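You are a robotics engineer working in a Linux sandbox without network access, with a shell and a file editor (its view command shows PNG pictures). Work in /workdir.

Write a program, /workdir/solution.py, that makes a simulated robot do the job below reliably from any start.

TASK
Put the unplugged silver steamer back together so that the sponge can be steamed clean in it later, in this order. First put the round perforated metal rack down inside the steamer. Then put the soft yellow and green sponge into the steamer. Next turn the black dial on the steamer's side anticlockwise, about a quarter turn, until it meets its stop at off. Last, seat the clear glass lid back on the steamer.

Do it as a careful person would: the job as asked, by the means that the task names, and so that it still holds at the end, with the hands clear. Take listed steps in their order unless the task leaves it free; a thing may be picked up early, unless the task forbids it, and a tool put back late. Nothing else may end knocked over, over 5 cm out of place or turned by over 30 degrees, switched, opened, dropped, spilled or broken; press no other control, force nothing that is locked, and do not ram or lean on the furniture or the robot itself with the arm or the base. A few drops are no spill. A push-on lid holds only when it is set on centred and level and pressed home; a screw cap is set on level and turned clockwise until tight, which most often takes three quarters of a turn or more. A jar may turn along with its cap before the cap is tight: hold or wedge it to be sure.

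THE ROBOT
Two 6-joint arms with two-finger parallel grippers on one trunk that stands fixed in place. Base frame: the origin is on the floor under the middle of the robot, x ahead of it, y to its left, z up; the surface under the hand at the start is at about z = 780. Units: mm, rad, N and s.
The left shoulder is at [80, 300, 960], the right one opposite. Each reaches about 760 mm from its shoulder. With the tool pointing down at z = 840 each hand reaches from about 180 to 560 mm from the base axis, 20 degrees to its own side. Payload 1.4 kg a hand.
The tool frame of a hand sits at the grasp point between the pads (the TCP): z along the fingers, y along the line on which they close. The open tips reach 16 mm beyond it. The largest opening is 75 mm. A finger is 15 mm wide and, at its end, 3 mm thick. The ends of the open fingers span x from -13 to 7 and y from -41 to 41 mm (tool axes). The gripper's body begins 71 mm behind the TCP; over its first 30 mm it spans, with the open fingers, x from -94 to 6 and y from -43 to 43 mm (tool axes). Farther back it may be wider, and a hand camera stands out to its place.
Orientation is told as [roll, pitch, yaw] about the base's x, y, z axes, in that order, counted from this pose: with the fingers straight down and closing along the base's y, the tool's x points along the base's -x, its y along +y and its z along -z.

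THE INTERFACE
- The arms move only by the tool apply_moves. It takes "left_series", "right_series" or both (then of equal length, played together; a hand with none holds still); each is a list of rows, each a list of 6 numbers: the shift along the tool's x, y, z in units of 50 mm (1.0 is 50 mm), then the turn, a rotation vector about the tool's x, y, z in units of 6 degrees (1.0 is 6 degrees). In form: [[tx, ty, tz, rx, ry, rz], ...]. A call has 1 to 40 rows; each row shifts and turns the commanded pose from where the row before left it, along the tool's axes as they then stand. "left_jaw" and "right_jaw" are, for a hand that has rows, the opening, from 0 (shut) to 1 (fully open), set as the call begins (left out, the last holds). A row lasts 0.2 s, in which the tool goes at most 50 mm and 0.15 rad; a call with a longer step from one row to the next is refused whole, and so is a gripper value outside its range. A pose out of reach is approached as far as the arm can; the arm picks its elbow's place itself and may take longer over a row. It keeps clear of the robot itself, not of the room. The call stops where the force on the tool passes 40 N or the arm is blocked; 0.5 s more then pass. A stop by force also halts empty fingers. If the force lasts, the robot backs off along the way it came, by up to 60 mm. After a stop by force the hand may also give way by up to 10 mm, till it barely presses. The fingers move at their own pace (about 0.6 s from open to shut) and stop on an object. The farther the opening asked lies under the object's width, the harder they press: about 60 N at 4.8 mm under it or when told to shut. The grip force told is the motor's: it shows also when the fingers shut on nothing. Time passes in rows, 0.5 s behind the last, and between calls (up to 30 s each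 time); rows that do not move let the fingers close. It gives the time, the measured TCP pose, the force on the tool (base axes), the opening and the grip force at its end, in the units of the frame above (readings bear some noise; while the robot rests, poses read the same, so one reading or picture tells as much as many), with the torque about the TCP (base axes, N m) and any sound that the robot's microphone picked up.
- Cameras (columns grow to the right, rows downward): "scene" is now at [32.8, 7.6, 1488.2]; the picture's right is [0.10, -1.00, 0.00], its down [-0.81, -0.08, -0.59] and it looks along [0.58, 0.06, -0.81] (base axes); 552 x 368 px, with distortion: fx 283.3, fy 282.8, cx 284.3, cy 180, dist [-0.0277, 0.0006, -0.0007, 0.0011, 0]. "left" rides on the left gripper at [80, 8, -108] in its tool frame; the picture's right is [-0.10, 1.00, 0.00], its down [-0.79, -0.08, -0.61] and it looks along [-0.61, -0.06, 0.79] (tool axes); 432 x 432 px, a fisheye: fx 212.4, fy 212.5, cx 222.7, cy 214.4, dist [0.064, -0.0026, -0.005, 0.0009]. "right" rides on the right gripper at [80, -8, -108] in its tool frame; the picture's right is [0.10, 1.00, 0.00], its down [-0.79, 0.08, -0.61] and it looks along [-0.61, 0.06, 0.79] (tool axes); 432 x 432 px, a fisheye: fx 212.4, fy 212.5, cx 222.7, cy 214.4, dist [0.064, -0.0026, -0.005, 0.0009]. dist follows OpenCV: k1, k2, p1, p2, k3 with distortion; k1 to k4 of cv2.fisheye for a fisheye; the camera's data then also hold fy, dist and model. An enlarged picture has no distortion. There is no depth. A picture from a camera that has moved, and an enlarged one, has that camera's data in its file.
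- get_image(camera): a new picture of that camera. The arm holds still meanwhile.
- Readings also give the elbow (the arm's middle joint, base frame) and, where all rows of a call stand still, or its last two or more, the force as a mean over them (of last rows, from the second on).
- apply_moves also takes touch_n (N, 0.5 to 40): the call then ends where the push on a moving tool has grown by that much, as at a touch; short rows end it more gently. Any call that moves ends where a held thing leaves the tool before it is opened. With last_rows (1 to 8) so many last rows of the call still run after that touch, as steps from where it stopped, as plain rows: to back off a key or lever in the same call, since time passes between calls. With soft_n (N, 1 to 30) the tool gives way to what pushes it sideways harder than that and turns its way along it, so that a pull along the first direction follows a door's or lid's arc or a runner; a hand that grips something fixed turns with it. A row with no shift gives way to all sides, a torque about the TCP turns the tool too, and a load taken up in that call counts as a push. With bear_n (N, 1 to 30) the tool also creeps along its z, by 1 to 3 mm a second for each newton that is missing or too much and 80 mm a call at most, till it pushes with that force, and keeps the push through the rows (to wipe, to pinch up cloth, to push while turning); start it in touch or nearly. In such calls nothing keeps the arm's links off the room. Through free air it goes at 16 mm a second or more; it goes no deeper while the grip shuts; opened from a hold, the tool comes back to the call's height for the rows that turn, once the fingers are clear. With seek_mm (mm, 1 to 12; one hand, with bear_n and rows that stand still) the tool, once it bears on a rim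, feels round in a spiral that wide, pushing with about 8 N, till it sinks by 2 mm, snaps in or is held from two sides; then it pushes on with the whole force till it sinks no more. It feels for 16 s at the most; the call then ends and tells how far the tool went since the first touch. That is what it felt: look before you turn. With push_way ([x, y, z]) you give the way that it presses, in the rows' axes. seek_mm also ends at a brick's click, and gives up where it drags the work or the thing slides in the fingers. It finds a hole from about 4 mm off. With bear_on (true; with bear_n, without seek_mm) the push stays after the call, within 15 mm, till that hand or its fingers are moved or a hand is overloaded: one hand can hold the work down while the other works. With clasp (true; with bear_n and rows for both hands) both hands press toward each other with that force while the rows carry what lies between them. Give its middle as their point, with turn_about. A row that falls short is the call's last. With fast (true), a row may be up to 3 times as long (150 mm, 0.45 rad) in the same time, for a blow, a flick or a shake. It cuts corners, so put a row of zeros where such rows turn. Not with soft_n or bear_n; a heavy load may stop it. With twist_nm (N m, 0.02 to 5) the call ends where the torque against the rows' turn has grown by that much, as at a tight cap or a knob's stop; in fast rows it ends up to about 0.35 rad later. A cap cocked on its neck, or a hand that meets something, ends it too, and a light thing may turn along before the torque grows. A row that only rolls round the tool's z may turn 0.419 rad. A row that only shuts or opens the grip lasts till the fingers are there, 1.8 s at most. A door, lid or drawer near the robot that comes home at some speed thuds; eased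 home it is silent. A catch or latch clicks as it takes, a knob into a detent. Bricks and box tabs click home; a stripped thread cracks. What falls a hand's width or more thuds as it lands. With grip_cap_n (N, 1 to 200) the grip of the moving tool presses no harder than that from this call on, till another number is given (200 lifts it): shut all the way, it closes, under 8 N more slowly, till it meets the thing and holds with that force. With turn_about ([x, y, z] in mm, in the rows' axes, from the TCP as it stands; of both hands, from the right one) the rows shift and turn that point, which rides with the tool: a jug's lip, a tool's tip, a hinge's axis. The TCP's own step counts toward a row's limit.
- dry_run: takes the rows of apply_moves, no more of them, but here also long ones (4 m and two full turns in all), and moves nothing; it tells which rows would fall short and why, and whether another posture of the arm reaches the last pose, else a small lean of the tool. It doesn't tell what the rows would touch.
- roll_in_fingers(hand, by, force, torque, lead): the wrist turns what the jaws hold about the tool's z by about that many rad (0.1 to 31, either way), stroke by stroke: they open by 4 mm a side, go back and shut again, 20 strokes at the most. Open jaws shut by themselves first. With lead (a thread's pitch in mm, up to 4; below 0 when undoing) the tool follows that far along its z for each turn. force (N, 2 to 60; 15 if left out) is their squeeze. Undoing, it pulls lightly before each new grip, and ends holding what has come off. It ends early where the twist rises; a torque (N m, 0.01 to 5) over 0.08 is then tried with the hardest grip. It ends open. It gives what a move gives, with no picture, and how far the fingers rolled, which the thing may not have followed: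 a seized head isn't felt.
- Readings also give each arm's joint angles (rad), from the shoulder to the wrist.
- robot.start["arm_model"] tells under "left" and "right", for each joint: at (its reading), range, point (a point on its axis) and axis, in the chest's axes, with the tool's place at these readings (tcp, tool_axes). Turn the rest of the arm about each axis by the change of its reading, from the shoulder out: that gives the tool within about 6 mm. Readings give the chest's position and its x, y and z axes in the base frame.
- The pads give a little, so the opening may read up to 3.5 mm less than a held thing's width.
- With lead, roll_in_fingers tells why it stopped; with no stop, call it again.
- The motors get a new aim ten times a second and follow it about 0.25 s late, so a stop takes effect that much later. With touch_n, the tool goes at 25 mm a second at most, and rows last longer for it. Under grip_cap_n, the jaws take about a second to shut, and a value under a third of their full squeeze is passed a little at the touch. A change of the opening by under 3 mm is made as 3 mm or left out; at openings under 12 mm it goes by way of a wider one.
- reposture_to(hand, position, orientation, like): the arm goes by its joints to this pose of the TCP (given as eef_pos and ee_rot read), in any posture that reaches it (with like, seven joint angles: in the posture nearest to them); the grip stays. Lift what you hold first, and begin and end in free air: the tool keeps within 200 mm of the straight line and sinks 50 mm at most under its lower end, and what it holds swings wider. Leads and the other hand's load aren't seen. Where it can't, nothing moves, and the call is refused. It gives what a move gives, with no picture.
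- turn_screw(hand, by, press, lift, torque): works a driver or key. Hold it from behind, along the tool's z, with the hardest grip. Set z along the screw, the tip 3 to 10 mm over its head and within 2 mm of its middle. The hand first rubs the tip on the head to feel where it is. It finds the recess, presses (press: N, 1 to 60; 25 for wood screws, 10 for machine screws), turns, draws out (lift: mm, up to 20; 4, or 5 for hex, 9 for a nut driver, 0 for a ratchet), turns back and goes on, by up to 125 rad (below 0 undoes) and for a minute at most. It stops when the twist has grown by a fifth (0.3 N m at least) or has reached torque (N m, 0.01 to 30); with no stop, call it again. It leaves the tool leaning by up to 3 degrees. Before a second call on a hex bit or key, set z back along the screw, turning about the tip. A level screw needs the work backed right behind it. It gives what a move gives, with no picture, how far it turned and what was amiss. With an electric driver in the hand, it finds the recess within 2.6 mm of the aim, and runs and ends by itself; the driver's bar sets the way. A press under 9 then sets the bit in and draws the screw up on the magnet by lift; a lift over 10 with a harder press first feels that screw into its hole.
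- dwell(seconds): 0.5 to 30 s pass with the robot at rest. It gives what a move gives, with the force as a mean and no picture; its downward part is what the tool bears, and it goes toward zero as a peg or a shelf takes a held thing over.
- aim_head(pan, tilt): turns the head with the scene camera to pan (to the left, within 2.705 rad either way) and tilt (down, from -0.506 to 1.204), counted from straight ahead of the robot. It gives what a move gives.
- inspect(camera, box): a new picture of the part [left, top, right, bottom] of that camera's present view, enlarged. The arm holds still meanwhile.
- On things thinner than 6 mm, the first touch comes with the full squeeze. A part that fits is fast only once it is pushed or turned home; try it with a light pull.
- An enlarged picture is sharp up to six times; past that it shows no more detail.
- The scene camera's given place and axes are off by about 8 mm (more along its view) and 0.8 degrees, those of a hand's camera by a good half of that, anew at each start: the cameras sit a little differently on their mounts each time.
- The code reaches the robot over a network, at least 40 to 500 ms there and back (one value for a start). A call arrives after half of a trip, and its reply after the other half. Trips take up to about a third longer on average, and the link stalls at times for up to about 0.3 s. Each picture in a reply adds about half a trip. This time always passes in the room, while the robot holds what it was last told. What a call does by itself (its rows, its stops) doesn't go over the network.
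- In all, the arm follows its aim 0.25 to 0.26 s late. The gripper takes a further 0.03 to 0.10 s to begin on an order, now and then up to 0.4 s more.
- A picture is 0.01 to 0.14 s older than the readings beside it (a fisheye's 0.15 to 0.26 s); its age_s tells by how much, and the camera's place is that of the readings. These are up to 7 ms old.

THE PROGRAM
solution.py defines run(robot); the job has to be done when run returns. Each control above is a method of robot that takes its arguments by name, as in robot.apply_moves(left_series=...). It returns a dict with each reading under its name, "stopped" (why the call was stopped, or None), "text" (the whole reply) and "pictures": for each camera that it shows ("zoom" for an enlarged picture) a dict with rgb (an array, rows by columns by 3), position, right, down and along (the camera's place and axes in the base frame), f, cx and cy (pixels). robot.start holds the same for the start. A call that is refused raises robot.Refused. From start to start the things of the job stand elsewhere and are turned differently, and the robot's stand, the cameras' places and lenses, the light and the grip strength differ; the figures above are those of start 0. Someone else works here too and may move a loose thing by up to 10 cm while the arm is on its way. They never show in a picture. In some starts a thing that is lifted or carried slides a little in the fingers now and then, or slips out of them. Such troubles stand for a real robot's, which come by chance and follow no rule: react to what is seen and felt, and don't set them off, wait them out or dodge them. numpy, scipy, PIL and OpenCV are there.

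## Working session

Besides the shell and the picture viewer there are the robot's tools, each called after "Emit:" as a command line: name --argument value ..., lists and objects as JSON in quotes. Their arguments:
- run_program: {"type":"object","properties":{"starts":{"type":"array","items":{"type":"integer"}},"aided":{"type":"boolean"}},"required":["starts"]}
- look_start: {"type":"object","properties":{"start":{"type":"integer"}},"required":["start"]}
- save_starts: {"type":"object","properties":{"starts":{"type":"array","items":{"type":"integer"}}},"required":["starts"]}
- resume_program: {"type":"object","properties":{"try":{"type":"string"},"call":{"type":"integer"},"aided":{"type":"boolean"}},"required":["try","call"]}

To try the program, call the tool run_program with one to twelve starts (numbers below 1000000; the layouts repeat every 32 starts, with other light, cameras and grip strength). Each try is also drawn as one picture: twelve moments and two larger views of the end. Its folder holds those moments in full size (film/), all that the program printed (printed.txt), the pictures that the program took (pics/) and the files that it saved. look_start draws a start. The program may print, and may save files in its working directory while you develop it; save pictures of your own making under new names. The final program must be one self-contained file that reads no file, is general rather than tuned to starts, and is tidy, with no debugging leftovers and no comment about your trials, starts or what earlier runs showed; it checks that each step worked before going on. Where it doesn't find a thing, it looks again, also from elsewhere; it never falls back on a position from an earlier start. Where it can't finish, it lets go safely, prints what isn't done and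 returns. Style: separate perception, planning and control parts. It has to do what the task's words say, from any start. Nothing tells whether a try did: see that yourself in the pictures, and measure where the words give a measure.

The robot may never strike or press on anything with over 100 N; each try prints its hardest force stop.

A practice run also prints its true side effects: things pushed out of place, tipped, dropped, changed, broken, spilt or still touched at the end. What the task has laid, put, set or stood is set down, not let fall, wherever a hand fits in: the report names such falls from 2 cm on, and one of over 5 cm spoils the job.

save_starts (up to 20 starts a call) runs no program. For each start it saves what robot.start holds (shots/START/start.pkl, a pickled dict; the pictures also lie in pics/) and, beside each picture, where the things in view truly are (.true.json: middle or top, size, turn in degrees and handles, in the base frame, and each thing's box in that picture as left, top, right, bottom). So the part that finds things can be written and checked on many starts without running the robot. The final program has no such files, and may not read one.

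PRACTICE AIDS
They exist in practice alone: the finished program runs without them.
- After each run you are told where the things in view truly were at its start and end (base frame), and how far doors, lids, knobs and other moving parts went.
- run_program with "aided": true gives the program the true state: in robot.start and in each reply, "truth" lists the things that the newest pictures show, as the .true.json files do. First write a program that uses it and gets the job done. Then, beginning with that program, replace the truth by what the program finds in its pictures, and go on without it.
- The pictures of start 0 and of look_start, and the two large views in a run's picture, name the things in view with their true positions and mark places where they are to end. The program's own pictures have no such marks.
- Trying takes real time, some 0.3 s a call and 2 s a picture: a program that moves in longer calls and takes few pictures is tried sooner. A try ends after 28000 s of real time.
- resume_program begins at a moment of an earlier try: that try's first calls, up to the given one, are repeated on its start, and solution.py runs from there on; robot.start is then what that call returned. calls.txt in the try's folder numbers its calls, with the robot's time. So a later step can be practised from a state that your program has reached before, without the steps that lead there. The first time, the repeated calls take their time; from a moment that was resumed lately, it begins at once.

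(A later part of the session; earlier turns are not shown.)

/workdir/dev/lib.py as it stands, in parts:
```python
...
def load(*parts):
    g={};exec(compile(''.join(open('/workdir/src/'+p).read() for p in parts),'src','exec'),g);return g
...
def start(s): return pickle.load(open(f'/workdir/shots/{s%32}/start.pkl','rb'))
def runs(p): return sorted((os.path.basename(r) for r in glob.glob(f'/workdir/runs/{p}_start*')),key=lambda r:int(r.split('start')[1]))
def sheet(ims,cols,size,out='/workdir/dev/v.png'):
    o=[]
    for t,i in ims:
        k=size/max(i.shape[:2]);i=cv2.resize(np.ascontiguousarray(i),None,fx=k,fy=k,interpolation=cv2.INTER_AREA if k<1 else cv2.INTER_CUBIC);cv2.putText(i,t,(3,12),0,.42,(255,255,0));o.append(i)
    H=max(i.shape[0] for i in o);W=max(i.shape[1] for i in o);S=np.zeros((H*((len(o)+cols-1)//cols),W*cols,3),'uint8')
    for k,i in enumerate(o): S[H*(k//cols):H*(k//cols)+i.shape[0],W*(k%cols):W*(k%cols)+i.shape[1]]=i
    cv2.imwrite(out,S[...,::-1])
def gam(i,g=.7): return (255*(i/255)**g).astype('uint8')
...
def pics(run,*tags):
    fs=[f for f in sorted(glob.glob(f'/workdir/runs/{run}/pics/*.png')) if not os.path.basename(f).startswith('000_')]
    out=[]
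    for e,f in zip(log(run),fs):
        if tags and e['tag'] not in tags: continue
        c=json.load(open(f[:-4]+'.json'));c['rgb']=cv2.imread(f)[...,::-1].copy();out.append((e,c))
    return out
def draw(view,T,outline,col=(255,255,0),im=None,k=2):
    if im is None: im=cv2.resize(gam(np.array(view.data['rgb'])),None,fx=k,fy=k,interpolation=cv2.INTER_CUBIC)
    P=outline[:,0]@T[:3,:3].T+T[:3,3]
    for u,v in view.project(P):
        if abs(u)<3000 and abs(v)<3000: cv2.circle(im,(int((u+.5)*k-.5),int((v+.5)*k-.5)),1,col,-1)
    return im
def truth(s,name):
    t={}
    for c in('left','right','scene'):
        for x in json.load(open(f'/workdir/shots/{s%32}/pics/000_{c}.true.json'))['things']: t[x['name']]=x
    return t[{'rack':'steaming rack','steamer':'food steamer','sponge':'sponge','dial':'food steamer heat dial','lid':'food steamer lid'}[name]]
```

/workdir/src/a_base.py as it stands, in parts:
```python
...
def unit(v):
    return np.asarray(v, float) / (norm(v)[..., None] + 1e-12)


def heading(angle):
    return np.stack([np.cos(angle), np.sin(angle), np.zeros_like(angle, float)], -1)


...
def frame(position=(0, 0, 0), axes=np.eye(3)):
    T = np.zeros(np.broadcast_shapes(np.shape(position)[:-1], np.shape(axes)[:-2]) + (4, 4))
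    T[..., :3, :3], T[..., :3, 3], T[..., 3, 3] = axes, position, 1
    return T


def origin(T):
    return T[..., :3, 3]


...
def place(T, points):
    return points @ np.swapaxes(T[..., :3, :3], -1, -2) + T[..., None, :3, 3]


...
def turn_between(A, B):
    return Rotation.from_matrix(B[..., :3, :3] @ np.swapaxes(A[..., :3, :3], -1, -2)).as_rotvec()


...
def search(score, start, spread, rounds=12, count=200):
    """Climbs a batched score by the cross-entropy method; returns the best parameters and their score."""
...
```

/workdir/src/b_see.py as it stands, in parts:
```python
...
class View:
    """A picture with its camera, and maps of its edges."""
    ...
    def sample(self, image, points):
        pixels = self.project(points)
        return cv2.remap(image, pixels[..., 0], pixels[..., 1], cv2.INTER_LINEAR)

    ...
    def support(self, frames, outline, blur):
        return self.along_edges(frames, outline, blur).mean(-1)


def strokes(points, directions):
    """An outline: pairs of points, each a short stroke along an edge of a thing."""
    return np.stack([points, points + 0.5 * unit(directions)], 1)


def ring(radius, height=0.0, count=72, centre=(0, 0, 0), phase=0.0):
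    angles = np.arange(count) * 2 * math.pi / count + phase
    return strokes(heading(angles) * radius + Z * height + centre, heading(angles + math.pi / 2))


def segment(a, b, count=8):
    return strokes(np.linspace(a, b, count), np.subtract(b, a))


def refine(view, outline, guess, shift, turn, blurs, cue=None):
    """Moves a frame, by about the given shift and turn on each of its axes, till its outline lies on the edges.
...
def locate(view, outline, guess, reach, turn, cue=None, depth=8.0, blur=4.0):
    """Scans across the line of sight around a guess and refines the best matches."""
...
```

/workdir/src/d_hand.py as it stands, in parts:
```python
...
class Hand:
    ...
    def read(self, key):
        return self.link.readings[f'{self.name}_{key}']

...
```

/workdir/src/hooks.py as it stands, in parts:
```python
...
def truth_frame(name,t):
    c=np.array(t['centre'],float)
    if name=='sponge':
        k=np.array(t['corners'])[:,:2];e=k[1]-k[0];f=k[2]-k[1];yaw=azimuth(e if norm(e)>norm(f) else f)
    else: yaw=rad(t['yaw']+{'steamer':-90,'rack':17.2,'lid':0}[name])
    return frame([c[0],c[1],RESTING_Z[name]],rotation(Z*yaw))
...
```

View /workdir/dev/v.png

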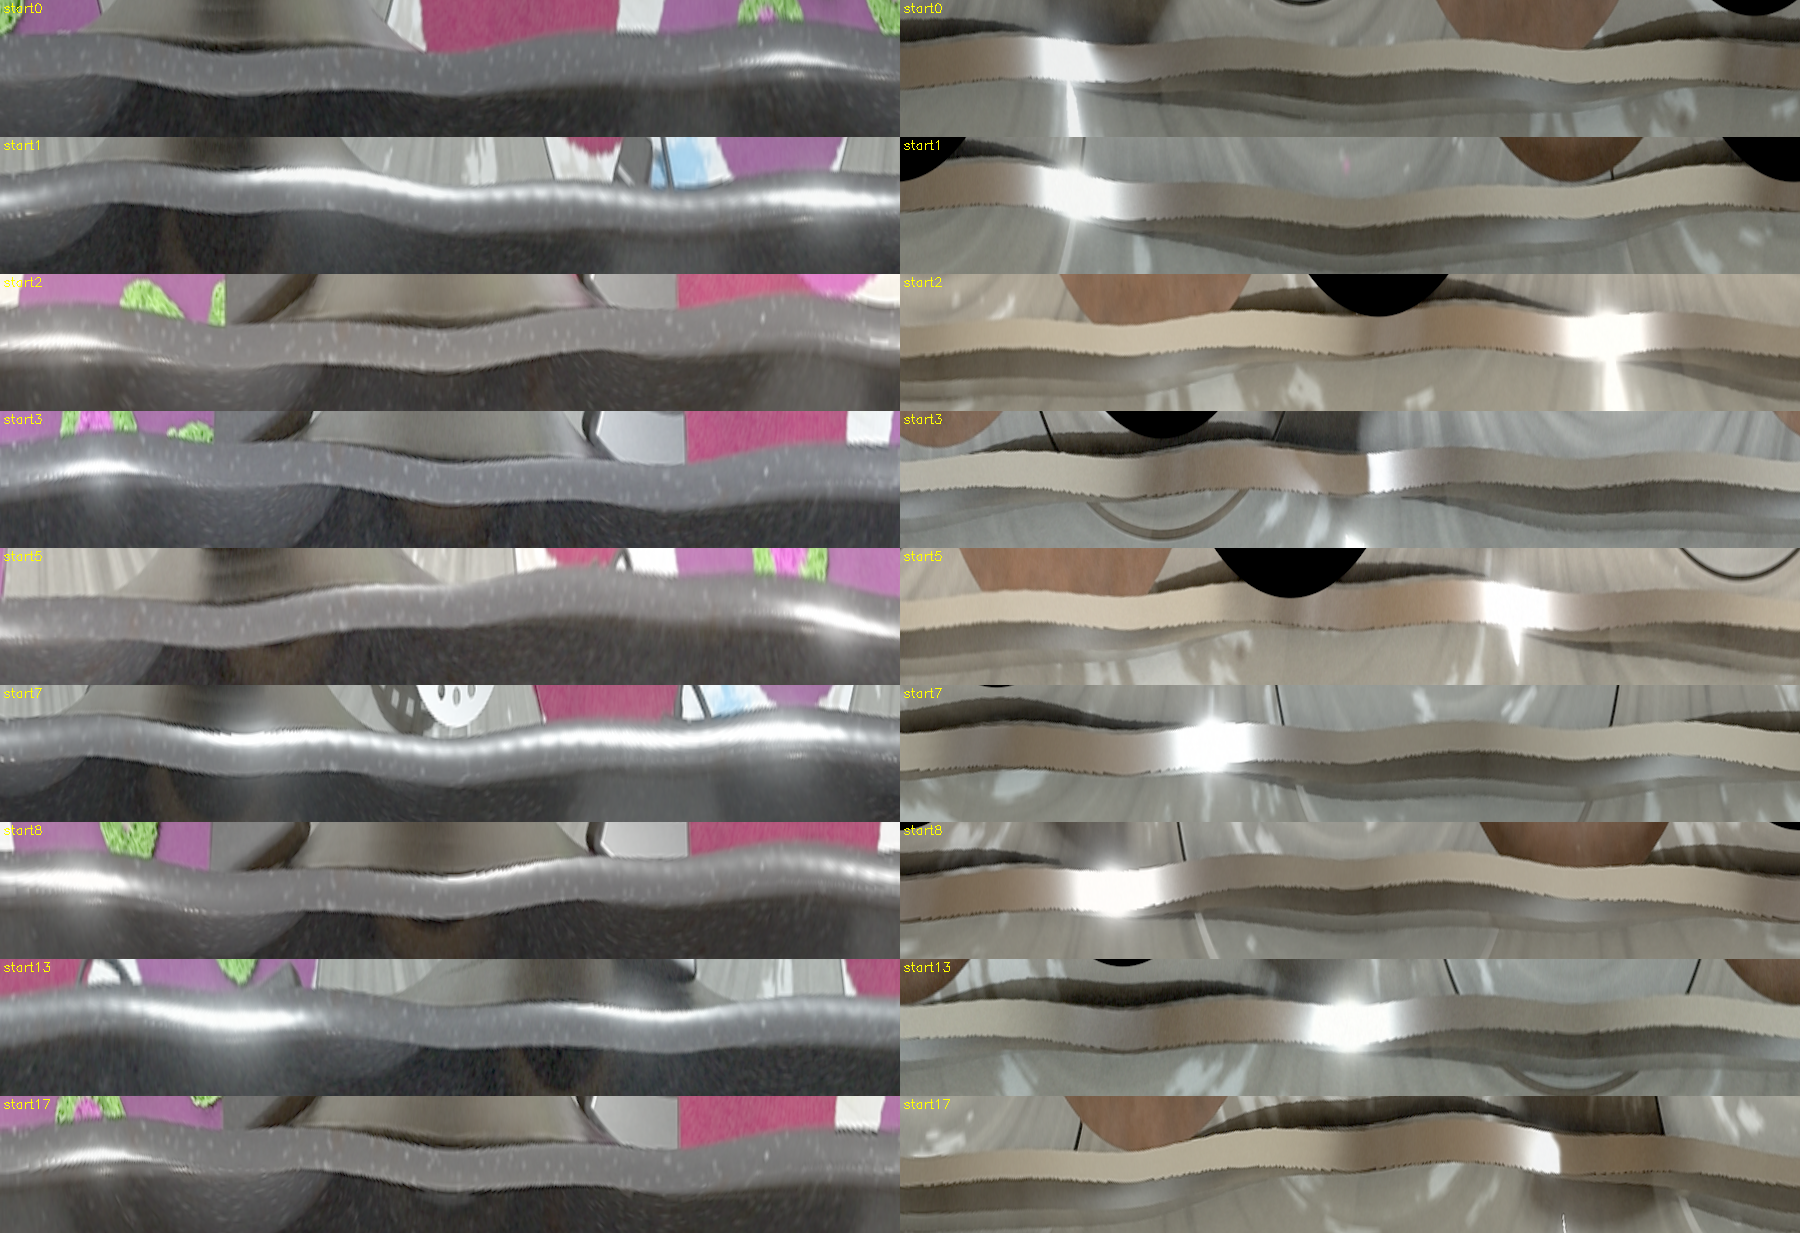

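```bash
cd /workdir/dev; cat > t3.py <<'E'
from lib import *
globals().update(load('a_base.py','b_see.py','c_plan.py','d_hand.py','hooks.py'))
np.set_printoptions(precision=2)
CORR=pickle.load(open('corr.pkl','rb'));name=sys.argv[1]
def wavy(radius,height,waves,count=90):
    def at(a):
        k=np.arange(1,1+len(waves)//2)[:,None]
        return heading(a)*(radius+waves[0::2]@np.cos(k*a)+waves[1::2]@np.sin(k*a))[:,None]+Z*height
    a=np.arange(count)*2*np.pi/count
    return strokes(at(a),at(a+.01)-at(a-.01))
def model(p):
    o=[wavy(p[0],p[1],p[4:16]),wavy(p[2],p[3],p[4:16])]
    if name=='lid': o+=[ring(p[16],p[17],30,(p[18],p[19],0))]
    return np.vstack(o)
p=np.r_[101.5,-2,88,-1,[0]*12] if name=='steamer' else np.r_[103,12,92,18,[0]*12,21.5,58,0,0]
V=[]
for r in runs('011'):
    s=int(r.split('start')[1]);T0=truth_frame(name,truth(s,name))
    for e,c in pics(r,name,'hpot' if name=='steamer' else 'hlid'):
        if s==25 and e['tag']=='hlid': continue
        sc=e['tag']==name;V.append([View(c,CORR[s] if sc else np.eye(4)),T0,T0,sc,s])
def shape(p,blur,use,sp):
    return search(lambda P:np.array([np.mean([v[0].support(v[2][None],m,blur)[0] for v in use]) for m in map(model,P)]),p,sp,rounds=14,count=80)
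SC=[v for v in V if v[3]];p0=p.copy()
sp=np.r_[[1.5]*4,[.8]*12,[1,2,1,1]][:len(p)]
for it,blur in enumerate((4,3,2,1.5,1.3,1.3)):
    use=SC if it<3 else V
    p,q=shape(p,blur,SC if it<=3 else V,sp*(1 if it<2 else .4));m=model(p)
    for v in use:
        if v[3]: v[2],q1=refine(v[0],m,v[1],[2,2,1],[0,0,.02],(4,2,1.3))
        else: v[2],q1=locate(v[0],m,v[1],35,.04)
        v[5:]=[q1]
    d=np.mean([origin(np.linalg.inv(v[1])@v[2]) for v in SC],0)
    print(it,'%.2f'%q,p,d)
for v in V: print(v[4],v[3],'%.2f'%v[5],origin(v[2])-origin(v[1]),np.degrees(turn_between(v[1],v[2])).round(1),end='\n' if v[3] else ' | ')
sheet([(str(v[4]),draw(v[0],v[2],m)) for v in V[:3]+V[-3:]],3,600,f'v_{name}.png')
E
(python3 t3.py steamer > o1.txt &  python3 t3.py lid > o2.txt; wait); head -6 o1.txt | tail -2; tail -n +7 o1.txt | head -8; head -6 o2.txt | tail -2;  tail -n +7 o2.txt
```

```text
4 0.43 [104.53  -3.04  92.69   1.52   0.85  -0.68   0.17   0.07  -0.43  -0.18  -1.38  -0.05  -0.02   0.06   0.04  -0.03] [-0.31 -0.68 -0.27]
5 0.43 [104.61  -3.13  92.65   1.55   0.87  -0.66   0.18   0.09  -0.35  -0.15  -1.46  -0.05  -0.03   0.03   0.05  -0.02] [-0.27 -0.67 -0.26]
0 True 0.50 [-0.58  1.14 -1.06] [0.  0.  0.5]
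0 False 0.37 [ 4.86 -5.78 -6.87] [-1.4  1.5 -0. ] | 0 False 0.50 [-1.34 14.49 -6.96] [ 3.4 -2.6  2.2] | 1 True 0.51 [-3.77  1.91  1.56] [ 0.   0.  -0.2]
1 False 0.33 [-4.98 -6.97  6.48] [ 3.5 -4.4  0.2] | 1 False 0.34 [ 1.95 11.57 -8.29] [ 4.7 -2.5  0. ] | 2 True 0.54 [-0.1   0.19 -0.94] [0. 0. 1.]
2 False 0.38 [ 3.02 19.22  8.62] [-1.6 -1.5 -0.4] | 2 False 0.50 [-10.39  -2.26  11.36] [ 0.3 -4.8  0.4] | 3 True 0.52 [-0.63  0.18 -0.1 ] [0.  0.  0.8]
3 False 0.37 [ 2.03  1.86 -5.88] [-2.7  3.6  0.4] | 3 False 0.38 [ 6.64 16.07 -9.36] [-3.   4.4  2.1] | 5 True 0.55 [-1.13  0.71  0.3 ] [0.  0.  1.3]
5 False 0.34 [-2.68 14.59 12.68] [-2.6 -1.6 -1.4] | 5 False 0.38 [ 2.48 -6.35  2.05] [ 3.1 -3.6 -0.8] | 7 True 0.51 [ 0.86  1.84 -1.66] [0.  0.  1.4]
7 False 0.33 [ 4.77 -5.16  8.43] [ 4.7 -3.2  1.1] | 7 False 0.35 [-1.68 -8.46 -2.44] [ 3.2 -3.5  0.8] | 8 True 0.54 [2.01 1.65 0.07] [ 0.   0.  -0.1]
8 False 0.36 [ -4.24 -17.32 -19.25] [ 3.5 -5.7  1. ] | 8 False 0.30 [ -3.59 -12.07  14.49] [ 4.5 -1.6 -0.3] | 13 True 0.55 [0.16 1.21 0.27] [0.  0.  0.2]
4 0.56 [106.69  12.69  94.33  16.58   0.5    0.89   0.02   0.05   0.01   0.04  -1.49   0.08  -0.01  -0.03  -0.01  -0.03  22.41  57.35   0.73   0.85] [ 0.21 -0.04 -0.26]
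5 0.56 [106.67  12.73  94.31  16.58   0.5    0.85   0.01   0.04  -0.     0.01  -1.51   0.07   0.01  -0.02  -0.01  -0.01  22.42  57.16   0.78   0.96] [ 0.22 -0.04 -0.21]
0 True 0.71 [ 0.72 -1.2  -0.54] [0.  0.  0.2]
0 False 0.45 [ -5.36  -0.77 -19.73] [-0.7  3.7 -0.6] | 1 True 0.65 [-4.31 -1.41 -0.44] [0.  0.  0.2]
1 False 0.43 [ -0.27  -5.84 -17.03] [-4.   2.7  0.9] | 2 True 0.68 [-1.1  -0.11  0.22] [0.  0.  1.4]
2 False 0.44 [-1.83  0.53  6.56] [ 1.4 -1.8  3.4] | 3 True 0.68 [-0.27  0.09 -0.44] [0.  0.  0.9]
3 False 0.39 [ -1.7   -4.58 -17.77] [-2.   3.2  1.8] | 5 True 0.65 [-1.32 -0.11  0.08] [0.  0.  0.2]
5 False 0.49 [-3.04  2.54 -2.24] [ 1.2 -0.8 -0.8] | 7 True 0.73 [-0.05 -0.06  0.29] [0.  0.  1.1]
7 False 0.40 [ 2.2   3.62 -2.26] [-0.   0.5 -1.1] | 8 True 0.74 [ 3.22 -0.12 -0.14] [ 0.   0.  -1.5]
8 False 0.42 [-1.94 -8.28 11.17] [-0.7 -3.1 -1.6] | 13 True 0.71 [ 0.74  0.76 -0.5 ] [0.  0.  0.3]
13 False 0.39 [ 1.75  7.38 -1.95] [ 0.5 -0.1  1.2] | 17 True 0.71 [-3.29 -0.85 -0.67] [0. 0. 0.]
17 False 0.51 [-13.87  -3.95 -18.15] [2.2 3.2 0.5] | 25 True 0.62 [-1.24 -1.51 -0.05] [0.  0.  1.2]
28 True 0.65 [ 0.82 -1.33  0.14] [0.  0.  0.3]
28 False 0.47 [ 0.5  -0.09 -0.4 ] [ 0.8 -1.   0.7] | 29 True 0.62 [ 0.86  0.66 -0.45] [0.  0.  0.6]
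29 False 0.38 [ 3.05  4.45 10.32] [-0.4 -4.1 -0.4] | 
```

View /workdir/dev/v_steamer.png

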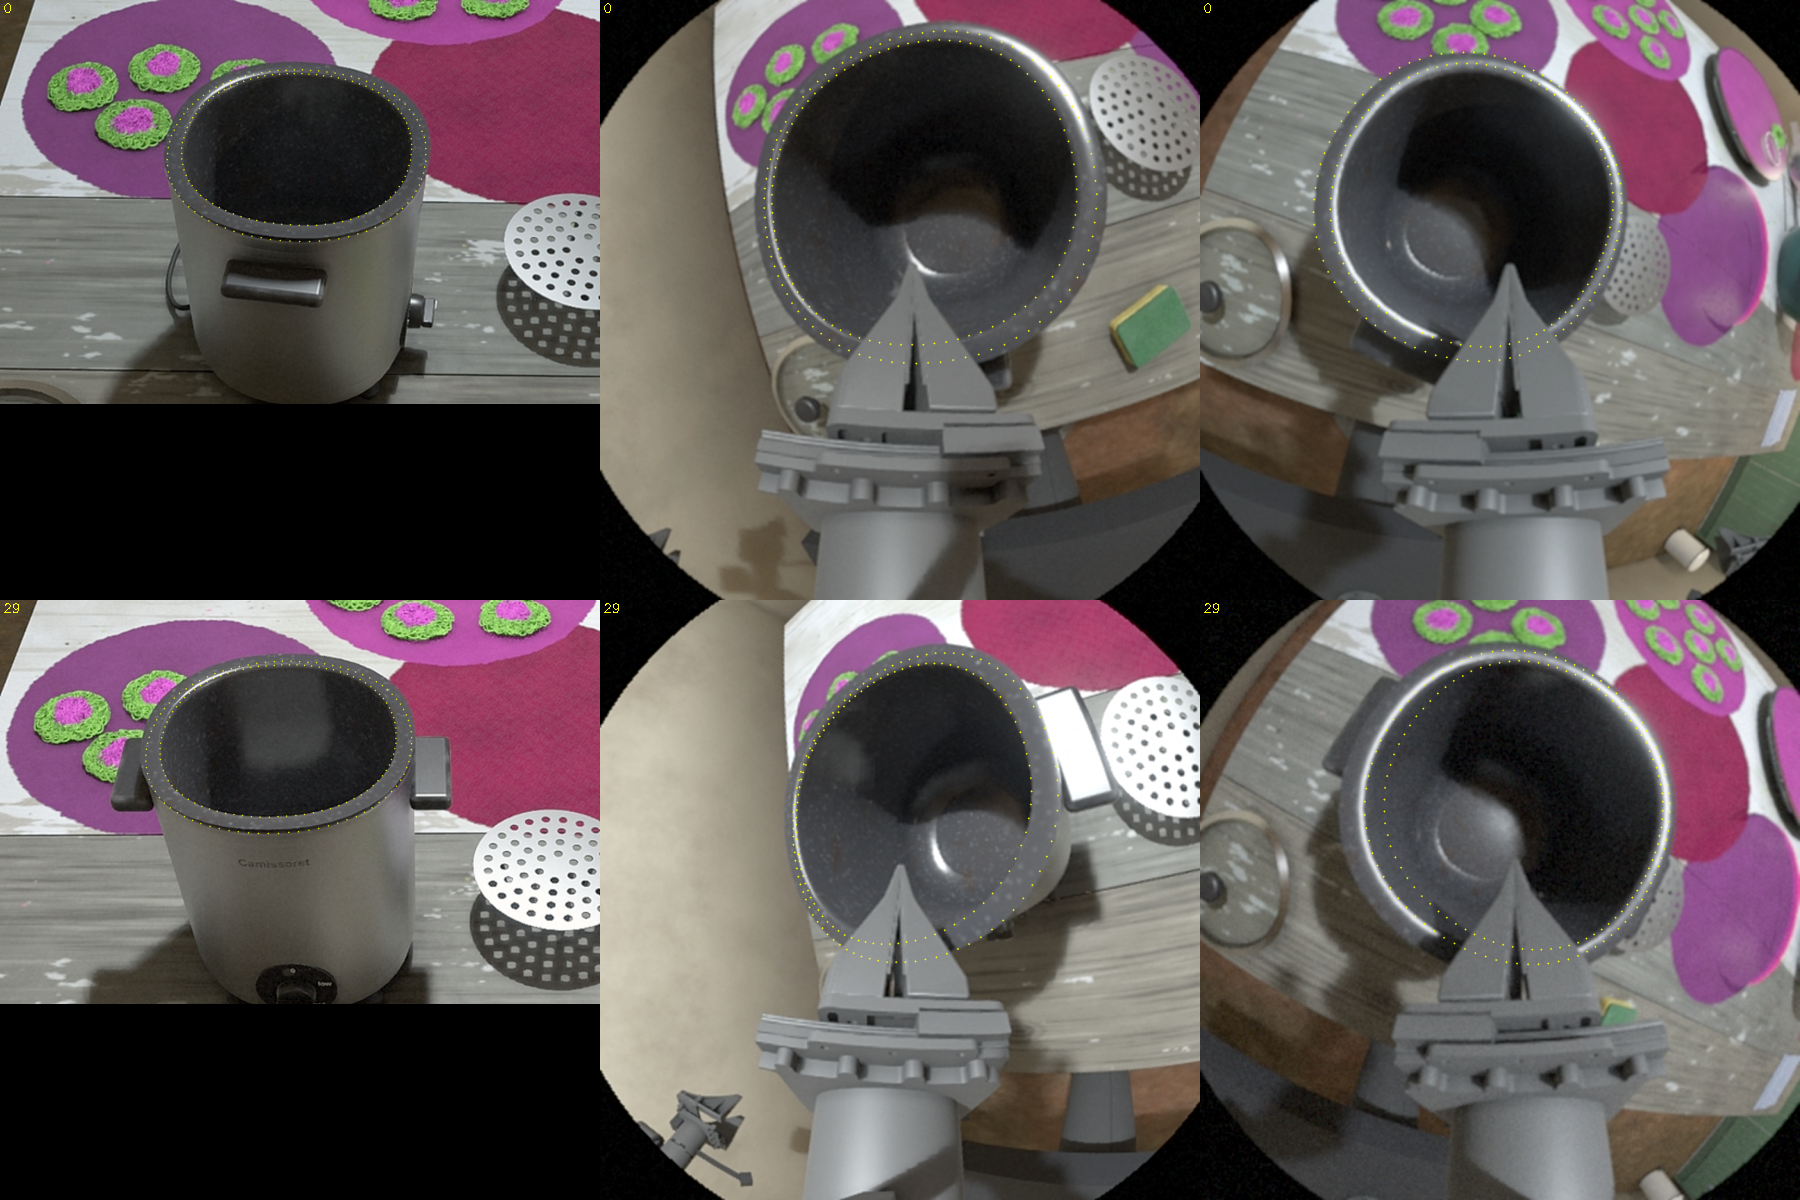

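```bash
cd /workdir/dev; python3 - <<'E'
from lib import *
globals().update(load('a_base.py','b_see.py','c_plan.py','d_hand.py','hooks.py'))
CORR=pickle.load(open('corr.pkl','rb'))
ims=[]
def rect(v,T,o,ex,ey,half,S,g=.45):
    a=np.arange(-half,half,1/S);U,V=np.meshgrid(a,a)
    im=gam(255*v.sample(v.colour,place(T,np.array(o)+U[...,None]*np.array(ex)+V[...,None]*np.array(ey))),g)
    for k in range(-int(half//10)*10,int(half),10):
        x=int((k+half)*S);c=np.array([40,40,0] if k else [60,0,0],'uint8');im[:,x]=im[:,x]//4*3+c;im[x]=im[x]//4*3+c
    return im
disc=ring(35,count=60)
for s in(2,17,29,13,0,5):
    r='011_start%d'%s;P=truth_frame('steamer',truth(s,'steamer'));D=P@frame([105,0,-188],np.c_[Y,Z,X])
    e,c=pics(r,'hdialz')[0];v=View(c);T,q=locate(v,disc,D,30,.03);print(s,'%.2f'%q,origin(np.linalg.inv(D)@T))
    ims.append((r,rect(v,T,[0,0,0],X,-Y,45,4)))
for s in(2,17,29,13,0,5):
    r='011_start%d'%s;P=truth_frame('steamer',truth(s,'steamer'));e,c=pics(r,'steamer')[0];v=View(c,CORR[s])
    ims.append((r,rect(v,P,[0,118 if s not in(0,5) else -118,-30],X,Y,60,3,.6)))
sheet(ims,6,300)
E
```

```text
2 0.90 [-3.5 11.3  5.9]
17 0.91 [-7.5 24.4 12.8]
29 0.92 [ 2.   6.6 -2.8]
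13 0.87 [1.5 5.8 0.2]
0 0.58 [ -0.2 -10.1  -3. ]
5 0.70 [-12.8  21.5  -2.9]
```

View /workdir/dev/v.png

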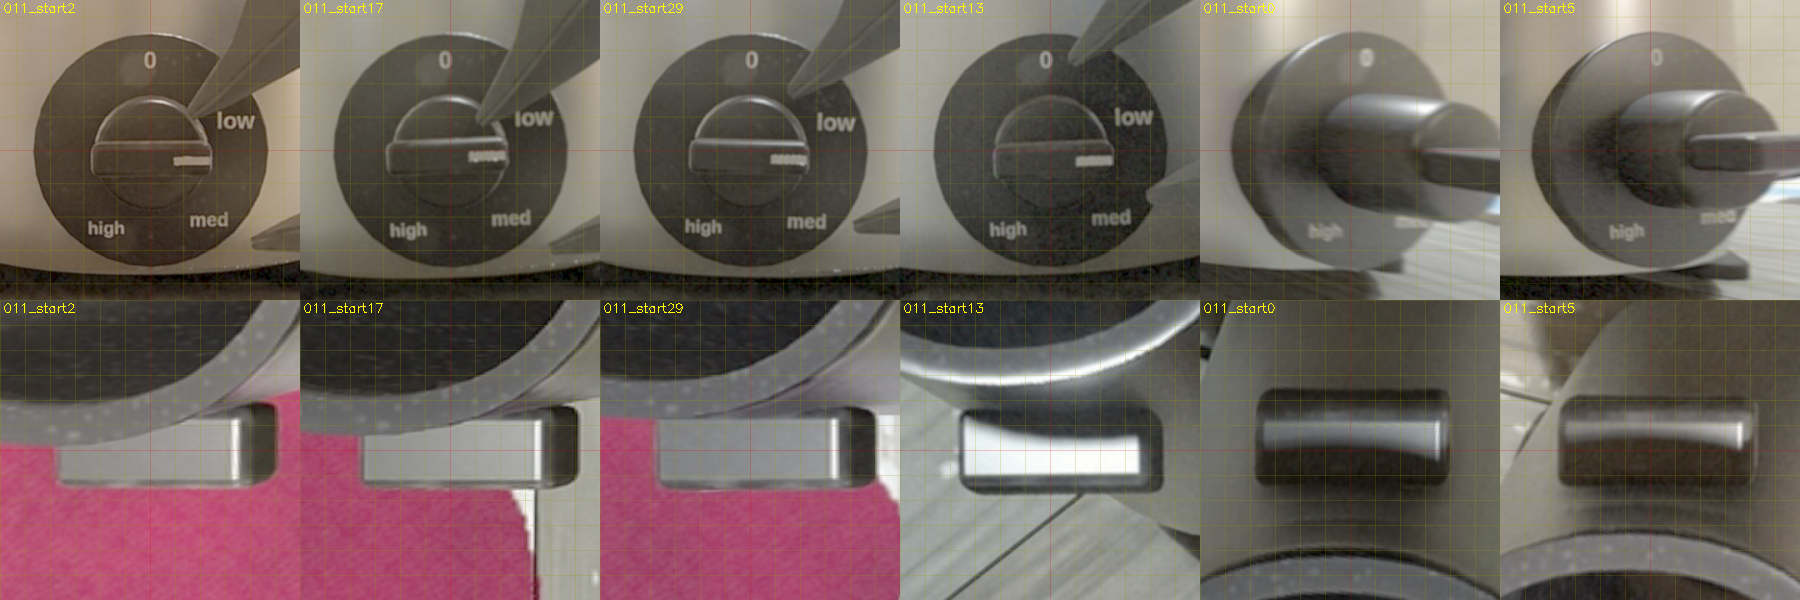

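```bash
cd /workdir/dev; cat > t4.py <<'E'
from lib import *
globals().update(load('a_base.py','b_see.py','c_plan.py','d_hand.py','hooks.py'))
np.set_printoptions(precision=2)
CORR=pickle.load(open('corr.pkl','rb'));name='steamer'
def model(p,eye):
    a=np.arange(120)*np.pi/60;e=heading(a);R=p[0]-1.46*np.cos(4*a)
    m=e*R[:,None]+Z*p[1];t=heading(a+np.pi/2)*R[:,None]+e*(5.84*np.sin(4*a))[:,None]
    d=eye-m;n=unit(np.c_[d[:,2],-(d*e).sum(1)]);k=np.hypot(p[2]*n[:,0],p[3]*n[:,1])
    off=(e*(p[2]**2*n[:,:1])+Z*(p[3]**2*n[:,1:]))/k[:,None]
    return np.vstack([strokes(m+off,t),strokes(m-off,t)[n[:,1]<0.1]])
p=np.r_[98.6,-3,6,4]
V=[]
for r in runs('011'):
    s=int(r.split('start')[1]);T0=truth_frame(name,truth(s,name))
    for e,c in pics(r,name,'hpot'):
        sc=e['tag']==name;v=View(c,CORR[s] if sc else np.eye(4));V.append([v,T0,T0,sc,s,origin(np.linalg.inv(T0)@v.camera)])
SC=[v for v in V if v[3]]
for it,blur in enumerate((3,1.5,1.3,1.3)):
    for v in V if it else SC:
        m=model(p,v[5])
        if v[3]: v[2],q1=refine(v[0],m,v[1],[2,2,.6],[0,0,.02],(4,2,1.3))
        else: v[2],q1=locate(v[0],m,v[1],35,.035)
        v[6:]=[q1]
    use=V if it else SC
    p,q=search(lambda P:np.array([np.mean([v[0].support(v[2][None],model(x,v[5]),blur)[0] for v in use]) for x in P]),p,[1,1,1,1],rounds=8,count=48)
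    print(it,'%.2f'%q,p,np.mean([origin(np.linalg.inv(v[1])@v[2]) for v in SC],0))
np.set_printoptions(precision=0)
for v in V: print(v[4],'%.2f'%v[6],origin(v[2])-origin(v[1]),np.degrees(turn_between(v[1],v[2])),end=' | ' if v is not V[-1] and not V[[id(x) for x in V].index(id(v))+1][3] else '\n')
sheet([(str(v[4]),draw(v[0],v[2],model(p,v[5]))) for v in V if not v[3]][:12],4,450)
E
python3 t4.py
```

```text
0 0.71 [100.09  -0.86   7.08   2.69] [-0.35 -0.7   0.29]
1 0.69 [100.2   -0.86   7.     2.77] [-0.08 -0.56  1.18]
2 0.68 [100.29  -0.95   6.98   2.92] [-0.23 -0.49  1.07]
3 0.68 [100.35  -1.02   6.97   3.06] [-0.41 -0.41  0.9 ]
0 0.80 [0. 0. 1.] [0. 0. 0.] | 0 0.49 [ -2. -14. -20.] [ 3. -2.  2.] | 0 0.64 [  8.  10. -25.] [ 1. -1.  1.]
1 0.70 [-2.  0.  0.] [0. 0. 0.] | 1 0.73 [ -1.  -6. -25.] [-2.  1. -1.] | 1 0.47 [  4.   2. -22.] [ 0.  1. -4.]
2 0.80 [0. 0. 1.] [0. 0. 0.] | 2 0.54 [ 5. 16. -6.] [ 2. -2. -0.] | 2 0.64 [ 1. -6. -1.] [-0. -2. -1.]
3 0.78 [0. 0. 1.] [0. 0. 0.] | 3 0.46 [ -7.  -5. -18.] [-1. -1.  0.] | 3 0.70 [  9.  20. -34.] [-6.  5.  2.]
5 0.79 [ 0. -0.  1.] [0. 0. 1.] | 5 0.76 [  1.  19. -11.] [-3.  0.  0.] | 5 0.74 [  5.  -6. -25.] [-1. -3.  0.]
7 0.64 [ 2.  2. -1.] [0. 0. 0.] | 7 0.75 [  8.   0. -22.] [-6.  1.  2.] | 7 0.74 [  0. -11. -30.] [ 1. -2.  1.]
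8 0.71 [3. 1. 1.] [ 0.  0. -1.] | 8 0.43 [ -7. -23. -31.] [1. 2. 0.] | 8 0.71 [ -6. -16. -15.] [ 1. -4. -0.]
13 0.66 [2. 1. 1.] [ 0.  0. -0.] | 13 0.49 [  2.   6. -14.] [-2.  3.  0.] | 13 0.78 [ -0. -11. -24.] [ 2. -3. -2.]
17 0.78 [-1. -0.  1.] [ 0.  0. -1.] | 17 0.73 [ 6. 24. -3.] [-1. -2.  0.] | 17 0.72 [ 12.  10. -29.] [-1.  2. -2.]
25 0.79 [-1.  0.  2.] [0. 0. 1.] | 25 0.75 [  5.  11. -24.] [-3.  1. -2.] | 25 0.74 [  4.  16. -33.] [-6.  2. -1.]
28 0.72 [1. 0. 2.] [ 0.  0. -0.] | 28 0.77 [  7.  15. -13.] [-3. -0. -2.] | 28 0.73 [  1.  -9. -24.] [-2. -2. -1.]
29 0.79 [1. 0. 1.] [0. 0. 0.] | 29 0.49 [-0. 13.  3.] [-3. -5. -0.] | 29 0.62 [ 14. -10.  -7.] [-1. -2. -3.]
```

View /workdir/dev/v.png

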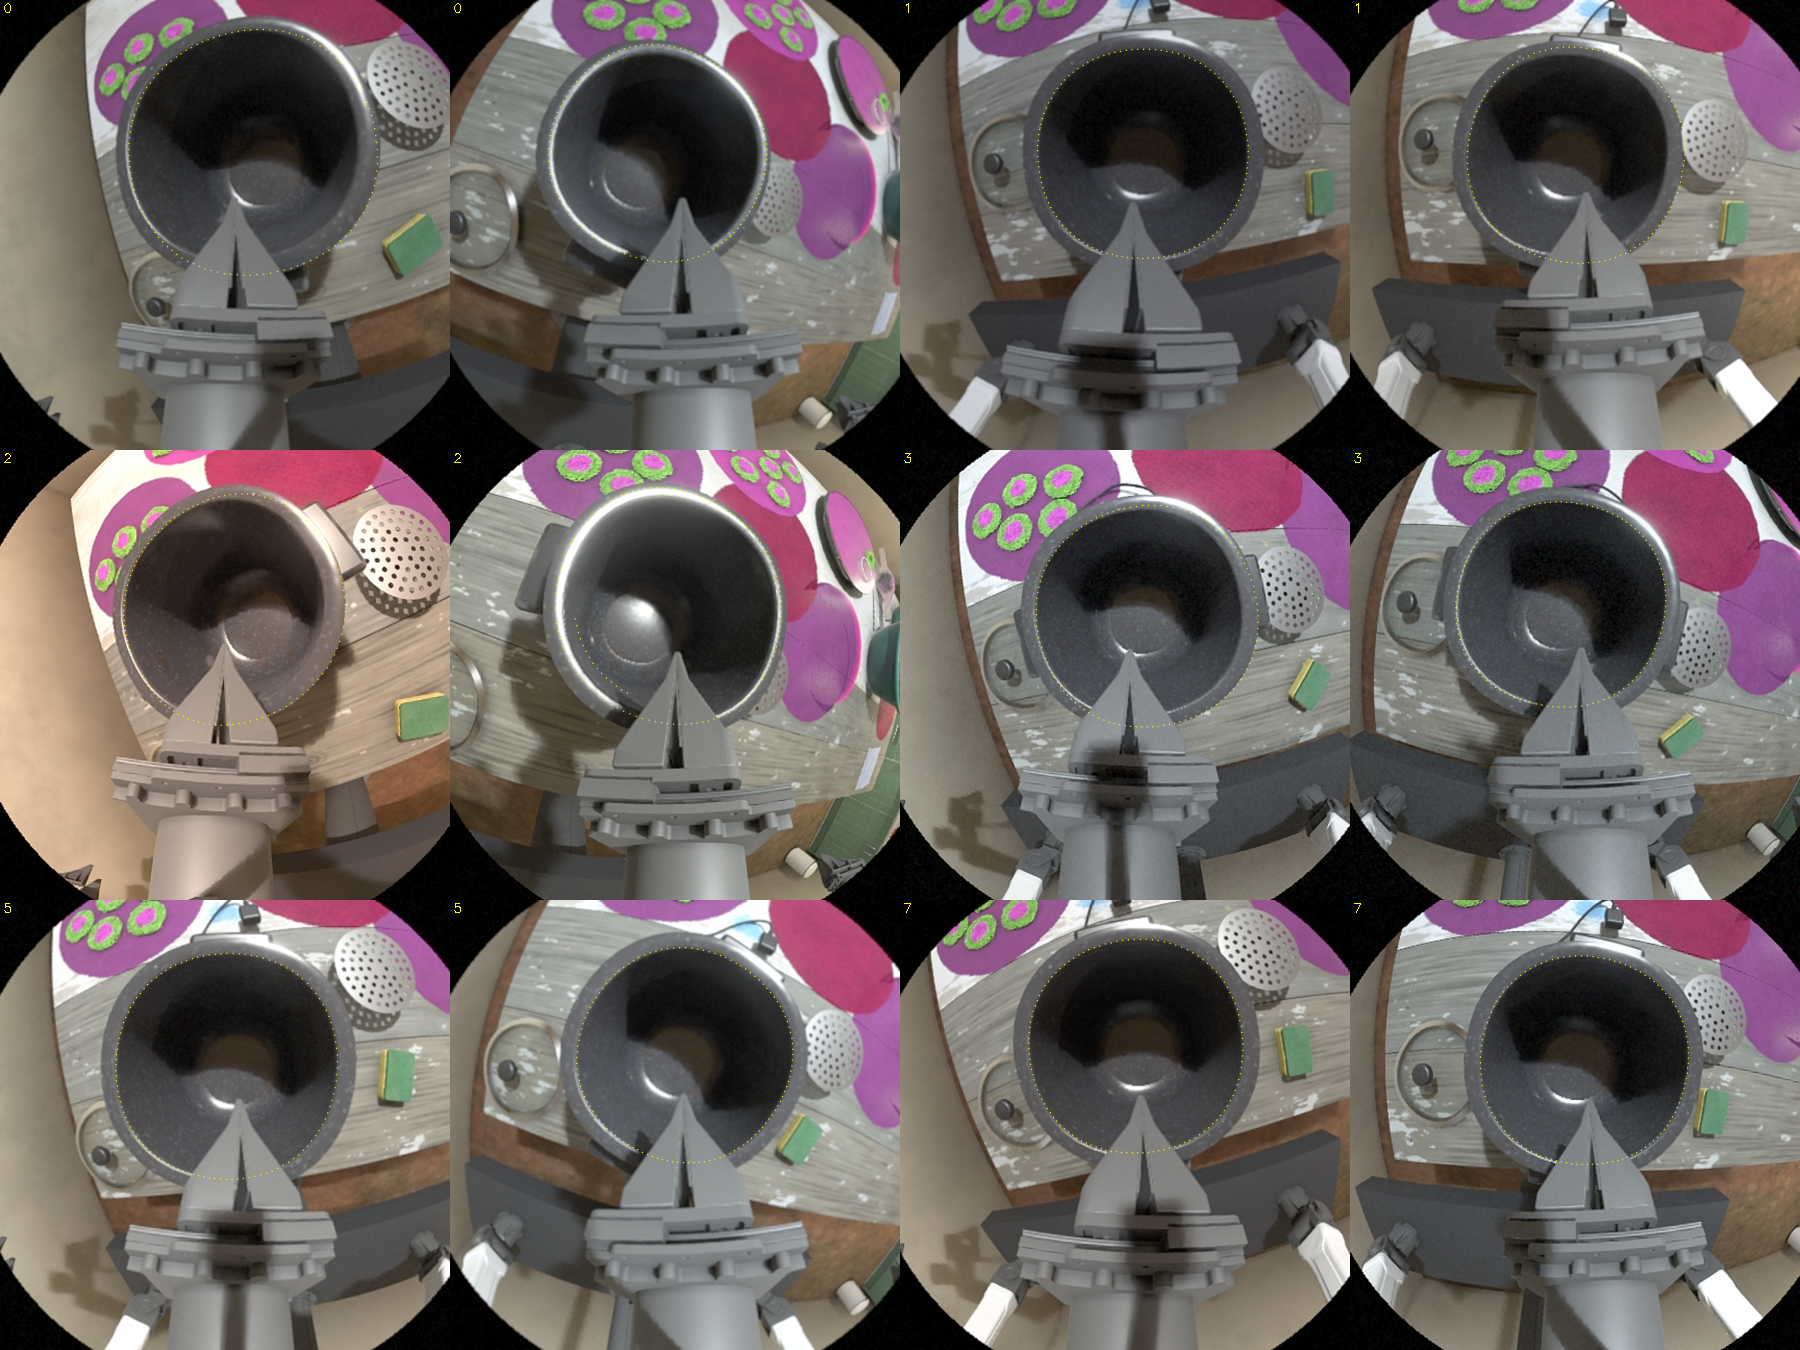

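```bash
cd /workdir/dev; python3 - <<'E'
s=open('t4.py').read()
s=s.replace("return np.vstack([strokes(m+off,t),strokes(m-off,t)[n[:,1]<0.1]])","return np.vstack([strokes(m+off,t),strokes(m+e*p[4]+Z*p[5],t)])")
s=s.replace("p=np.r_[98.6,-3,6,4]","p=np.r_[100.2,-.9,7,3,-7,0]").replace("[1,1,1,1],rounds=8,count=48","[1,.1,1,1,1,1],rounds=10,count=56")
open('t4.py','w').write(s)
E
python3 t4.py
```

```text
0 0.73 [99.04 -0.73  8.31  1.48 -6.08 -0.29] [-0.75 -0.54  0.54]
1 0.64 [99.54 -0.66  8.08  2.09 -6.71 -0.85] [-0.57 -0.55  0.71]
2 0.63 [99.23 -0.53  8.4   2.47 -6.38 -1.18] [-0.83 -0.44  0.51]
3 0.63 [98.92 -0.45  8.72  2.4  -6.07 -1.31] [-0.96 -0.41  0.36]
0 0.78 [1. 0. 0.] [0. 0. 0.] | 0 0.66 [ 4. -7. -4.] [-0.  1.  0.] | 0 0.52 [  2.  12. -10.] [3. 2. 0.]
1 0.60 [-2.  0.  0.] [ 0.  0. -1.] | 1 0.65 [-0. -6.  6.] [-2.  2. -0.] | 1 0.65 [ 4. 14. -9.] [-2.  1.  1.]
2 0.75 [1. 0. 0.] [0. 0. 0.] | 2 0.68 [ 5. 19.  9.] [ 1. -2. -0.] | 2 0.46 [-7. -2. 13.] [-0. -2. -0.]
3 0.76 [1. 0. 1.] [0. 0. 1.] | 3 0.66 [-1. -1. -4.] [ 1.  0. -2.] | 3 0.58 [ 3. 14. -7.] [ 1.  1. -1.]
5 0.78 [0. 0. 1.] [0. 0. 1.] | 5 0.65 [-2. 12. 15.] [ 1. -1.  1.] | 5 0.61 [ 3. -4.  5.] [-1. -2.  0.]
7 0.53 [ 2.  1. -0.] [0. 0. 0.] | 7 0.67 [ 7. -2.  8.] [-3.  1.  0.] | 7 0.63 [-1. -7.  0.] [ 1. -1.  0.]
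8 0.65 [3. 1. 1.] [ 0.  0. -0.] | 8 0.61 [ -0. -13. -17.] [-3.  1. -0.] | 8 0.60 [-6. -9. 12.] [-2. -2. -1.]
13 0.59 [2. 1. 0.] [ 0.  0. -0.] | 13 0.63 [ 3. 13. -0.] [-1.  1.  2.] | 13 0.62 [-0. -7.  4.] [-0. -1. -2.]
17 0.75 [-0.  0.  0.] [0. 0. 0.] | 17 0.66 [-2. 15. 19.] [ 1. -3.  3.] | 17 0.46 [ 4. 14. -1.] [-2.  2.  0.]
25 0.75 [-0.  0.  1.] [ 0.  0. -1.] | 25 0.62 [1. 6. 4.] [-1. -0.  0.] | 25 0.60 [ 1. 11. -6.] [-0.  1. -1.]
28 0.67 [1. 0. 1.] [ 0.  0. -0.] | 28 0.64 [ 3.  8. 14.] [ 1. -2. -1.] | 28 0.60 [-0. -6.  4.] [-1. -1. -1.]
29 0.75 [3. 1. 0.] [0. 0. 1.] | 29 0.62 [-0. 13.  7.] [ 0. -2. -2.] | 29 0.32 [ 4. -7. 13.] [-2. -0. -2.]
```

```bash
cd /workdir/dev; cat > t5.py <<'E'
from lib import *
globals().update(load('a_base.py','b_see.py','c_plan.py','d_hand.py','hooks.py'))
np.set_printoptions(precision=1)
def reading(R,h): return frame(R[h+'_eef_pos'],Rotation.from_euler('xyz',R[h+'_ee_rot']).as_matrix()*[-1,1,-1])
def model(p,o):
    out=[]
    for s in(-1,1):
        f=lambda x,t,z:(x,s*(o/2+t),z)
        out+=[segment(f(7,0,14),f(7,0,-50),14),segment(f(7,p[0],14),f(7,p[1],-14),10),segment(f(7,p[2],-22),f(7,p[3],-52),10),
              segment(f(p[4],0,14),f(p[5],0,-12),6),segment(f(7,0.3,p[6]),f(7,2.2,p[6]),2)]
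    return np.vstack(out)
p=np.r_[2.5,7,10,26,-7,-30,15.5]
V=[]
for s in range(12):
    d=start(s)
    for h in('left','right'): V.append([View(d['pictures'][h]),reading(d,h),d[h+'_opening'],s,h])
for r in runs('011')[:4]:
    for e,c in pics(r,'hpot','hrack','hsponge','hlid'):
        h=e['args']['camera'];V.append([View(c),reading(e['readings'],h),e['readings'][h+'_opening'],int(r[9:]),h])
for it,blur in enumerate((2,1.3,1.3)):
    for v in V: v[5:]=refine(v[0],model(p,v[2]),v[1],3,0,(8,4,2,1.3))
    p,q=search(lambda P:np.array([np.mean([v[0].support(v[5][None],model(x,v[2]),blur)[0] for v in V]) for x in P]),p,[.7,1,1.5,2,2,4,1],rounds=8,count=48)
    D=np.array([origin(np.linalg.inv(v[1])@v[5]) for v in V]);print(it,'%.2f'%q,p,D[:24].mean(0),D[:24].std(0))
for v,d in sorted(zip(V,D),key=lambda a:(a[0][3],a[0][4])):
    if v[3]<4: print(v[3],v[4][0],int(v[2]),d,'%.2f'%v[6],end=' | ')
sheet([(str(v[3]),draw(v[0],v[5],model(p,v[2]),k=3)[480:1000,200:1100]) for v in V[:3]+V[24:30]],3,620)
E
python3 t5.py
```

```text
0 0.58 [  2.2   7.4  11.5  22.9  -8.5 -27.7  16.6] [ 1.  -0.8 -3.4] [2.5 3.4 3.5]
1 0.56 [  2.2   7.4  11.3  23.   -9.1 -27.7  15.8] [ 1.1 -0.8 -3.3] [2.5 3.3 3.6]
2 0.56 [  2.2   7.4  11.3  23.   -9.1 -27.7  15.8] [ 1.2 -0.8 -3.3] [2.5 3.3 3.5]
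0 l 75 [ 0.8 -0.  -5.4] 0.56 | 0 l 75 [ 2.2 -0.8 -6. ] 0.70 | 0 l 0 [ 0.3  2.6 -2.1] 0.43 | 0 r 75 [ 2.   0.7 -4. ] 0.65 | 0 r 75 [ 2.4  0.7 -5.3] 0.58 | 0 r 39 [ 3.   0.5 -4.3] 0.56 | 0 r 0 [-1.7  0.4  2.9] 0.45 | 1 l 75 [ 2.6  3.7 -0.1] 0.50 | 1 l 75 [ 3.2  3.7 -0.5] 0.71 | 1 l 0 [2.8 2.1 0. ] 0.51 | 1 r 75 [ 3.4 -0.2 -9. ] 0.46 | 1 r 75 [ 3.2 -0.2 -9. ] 0.41 | 1 r 40 [ 3.2 -0.7 -9. ] 0.45 | 1 r 0 [-4.5  0.3 -1.5] 0.44 | 2 l 75 [ 1.5 -3.1 -8. ] 0.57 | 2 l 75 [ 1.8 -3.1 -7.5] 0.71 | 2 l 0 [-5.  -2.8  0.1] 0.47 | 2 r 75 [-0.5 -5.7  3.6] 0.63 | 2 r 75 [ 1.  -4.6 -0.6] 0.41 | 2 r 40 [ 0.2 -5.2  1.9] 0.59 | 2 r 0 [-0.2 -3.9  3.4] 0.52 | 3 l 75 [-0.1 -1.1 -0.2] 0.53 | 3 l 75 [ 0.7 -1.1 -1.3] 0.72 | 3 l 0 [-1.7  0.1  0.7] 0.41 | 3 r 75 [-2.8 -2.3  0.2] 0.62 | 3 r 75 [-2.8 -2.5 -0.2] 0.48 | 3 r 40 [-1.9 -2.1 -1.5] 0.58 | 3 r 0 [-1.8 -1.6 -1.6] 0.44 | 
```

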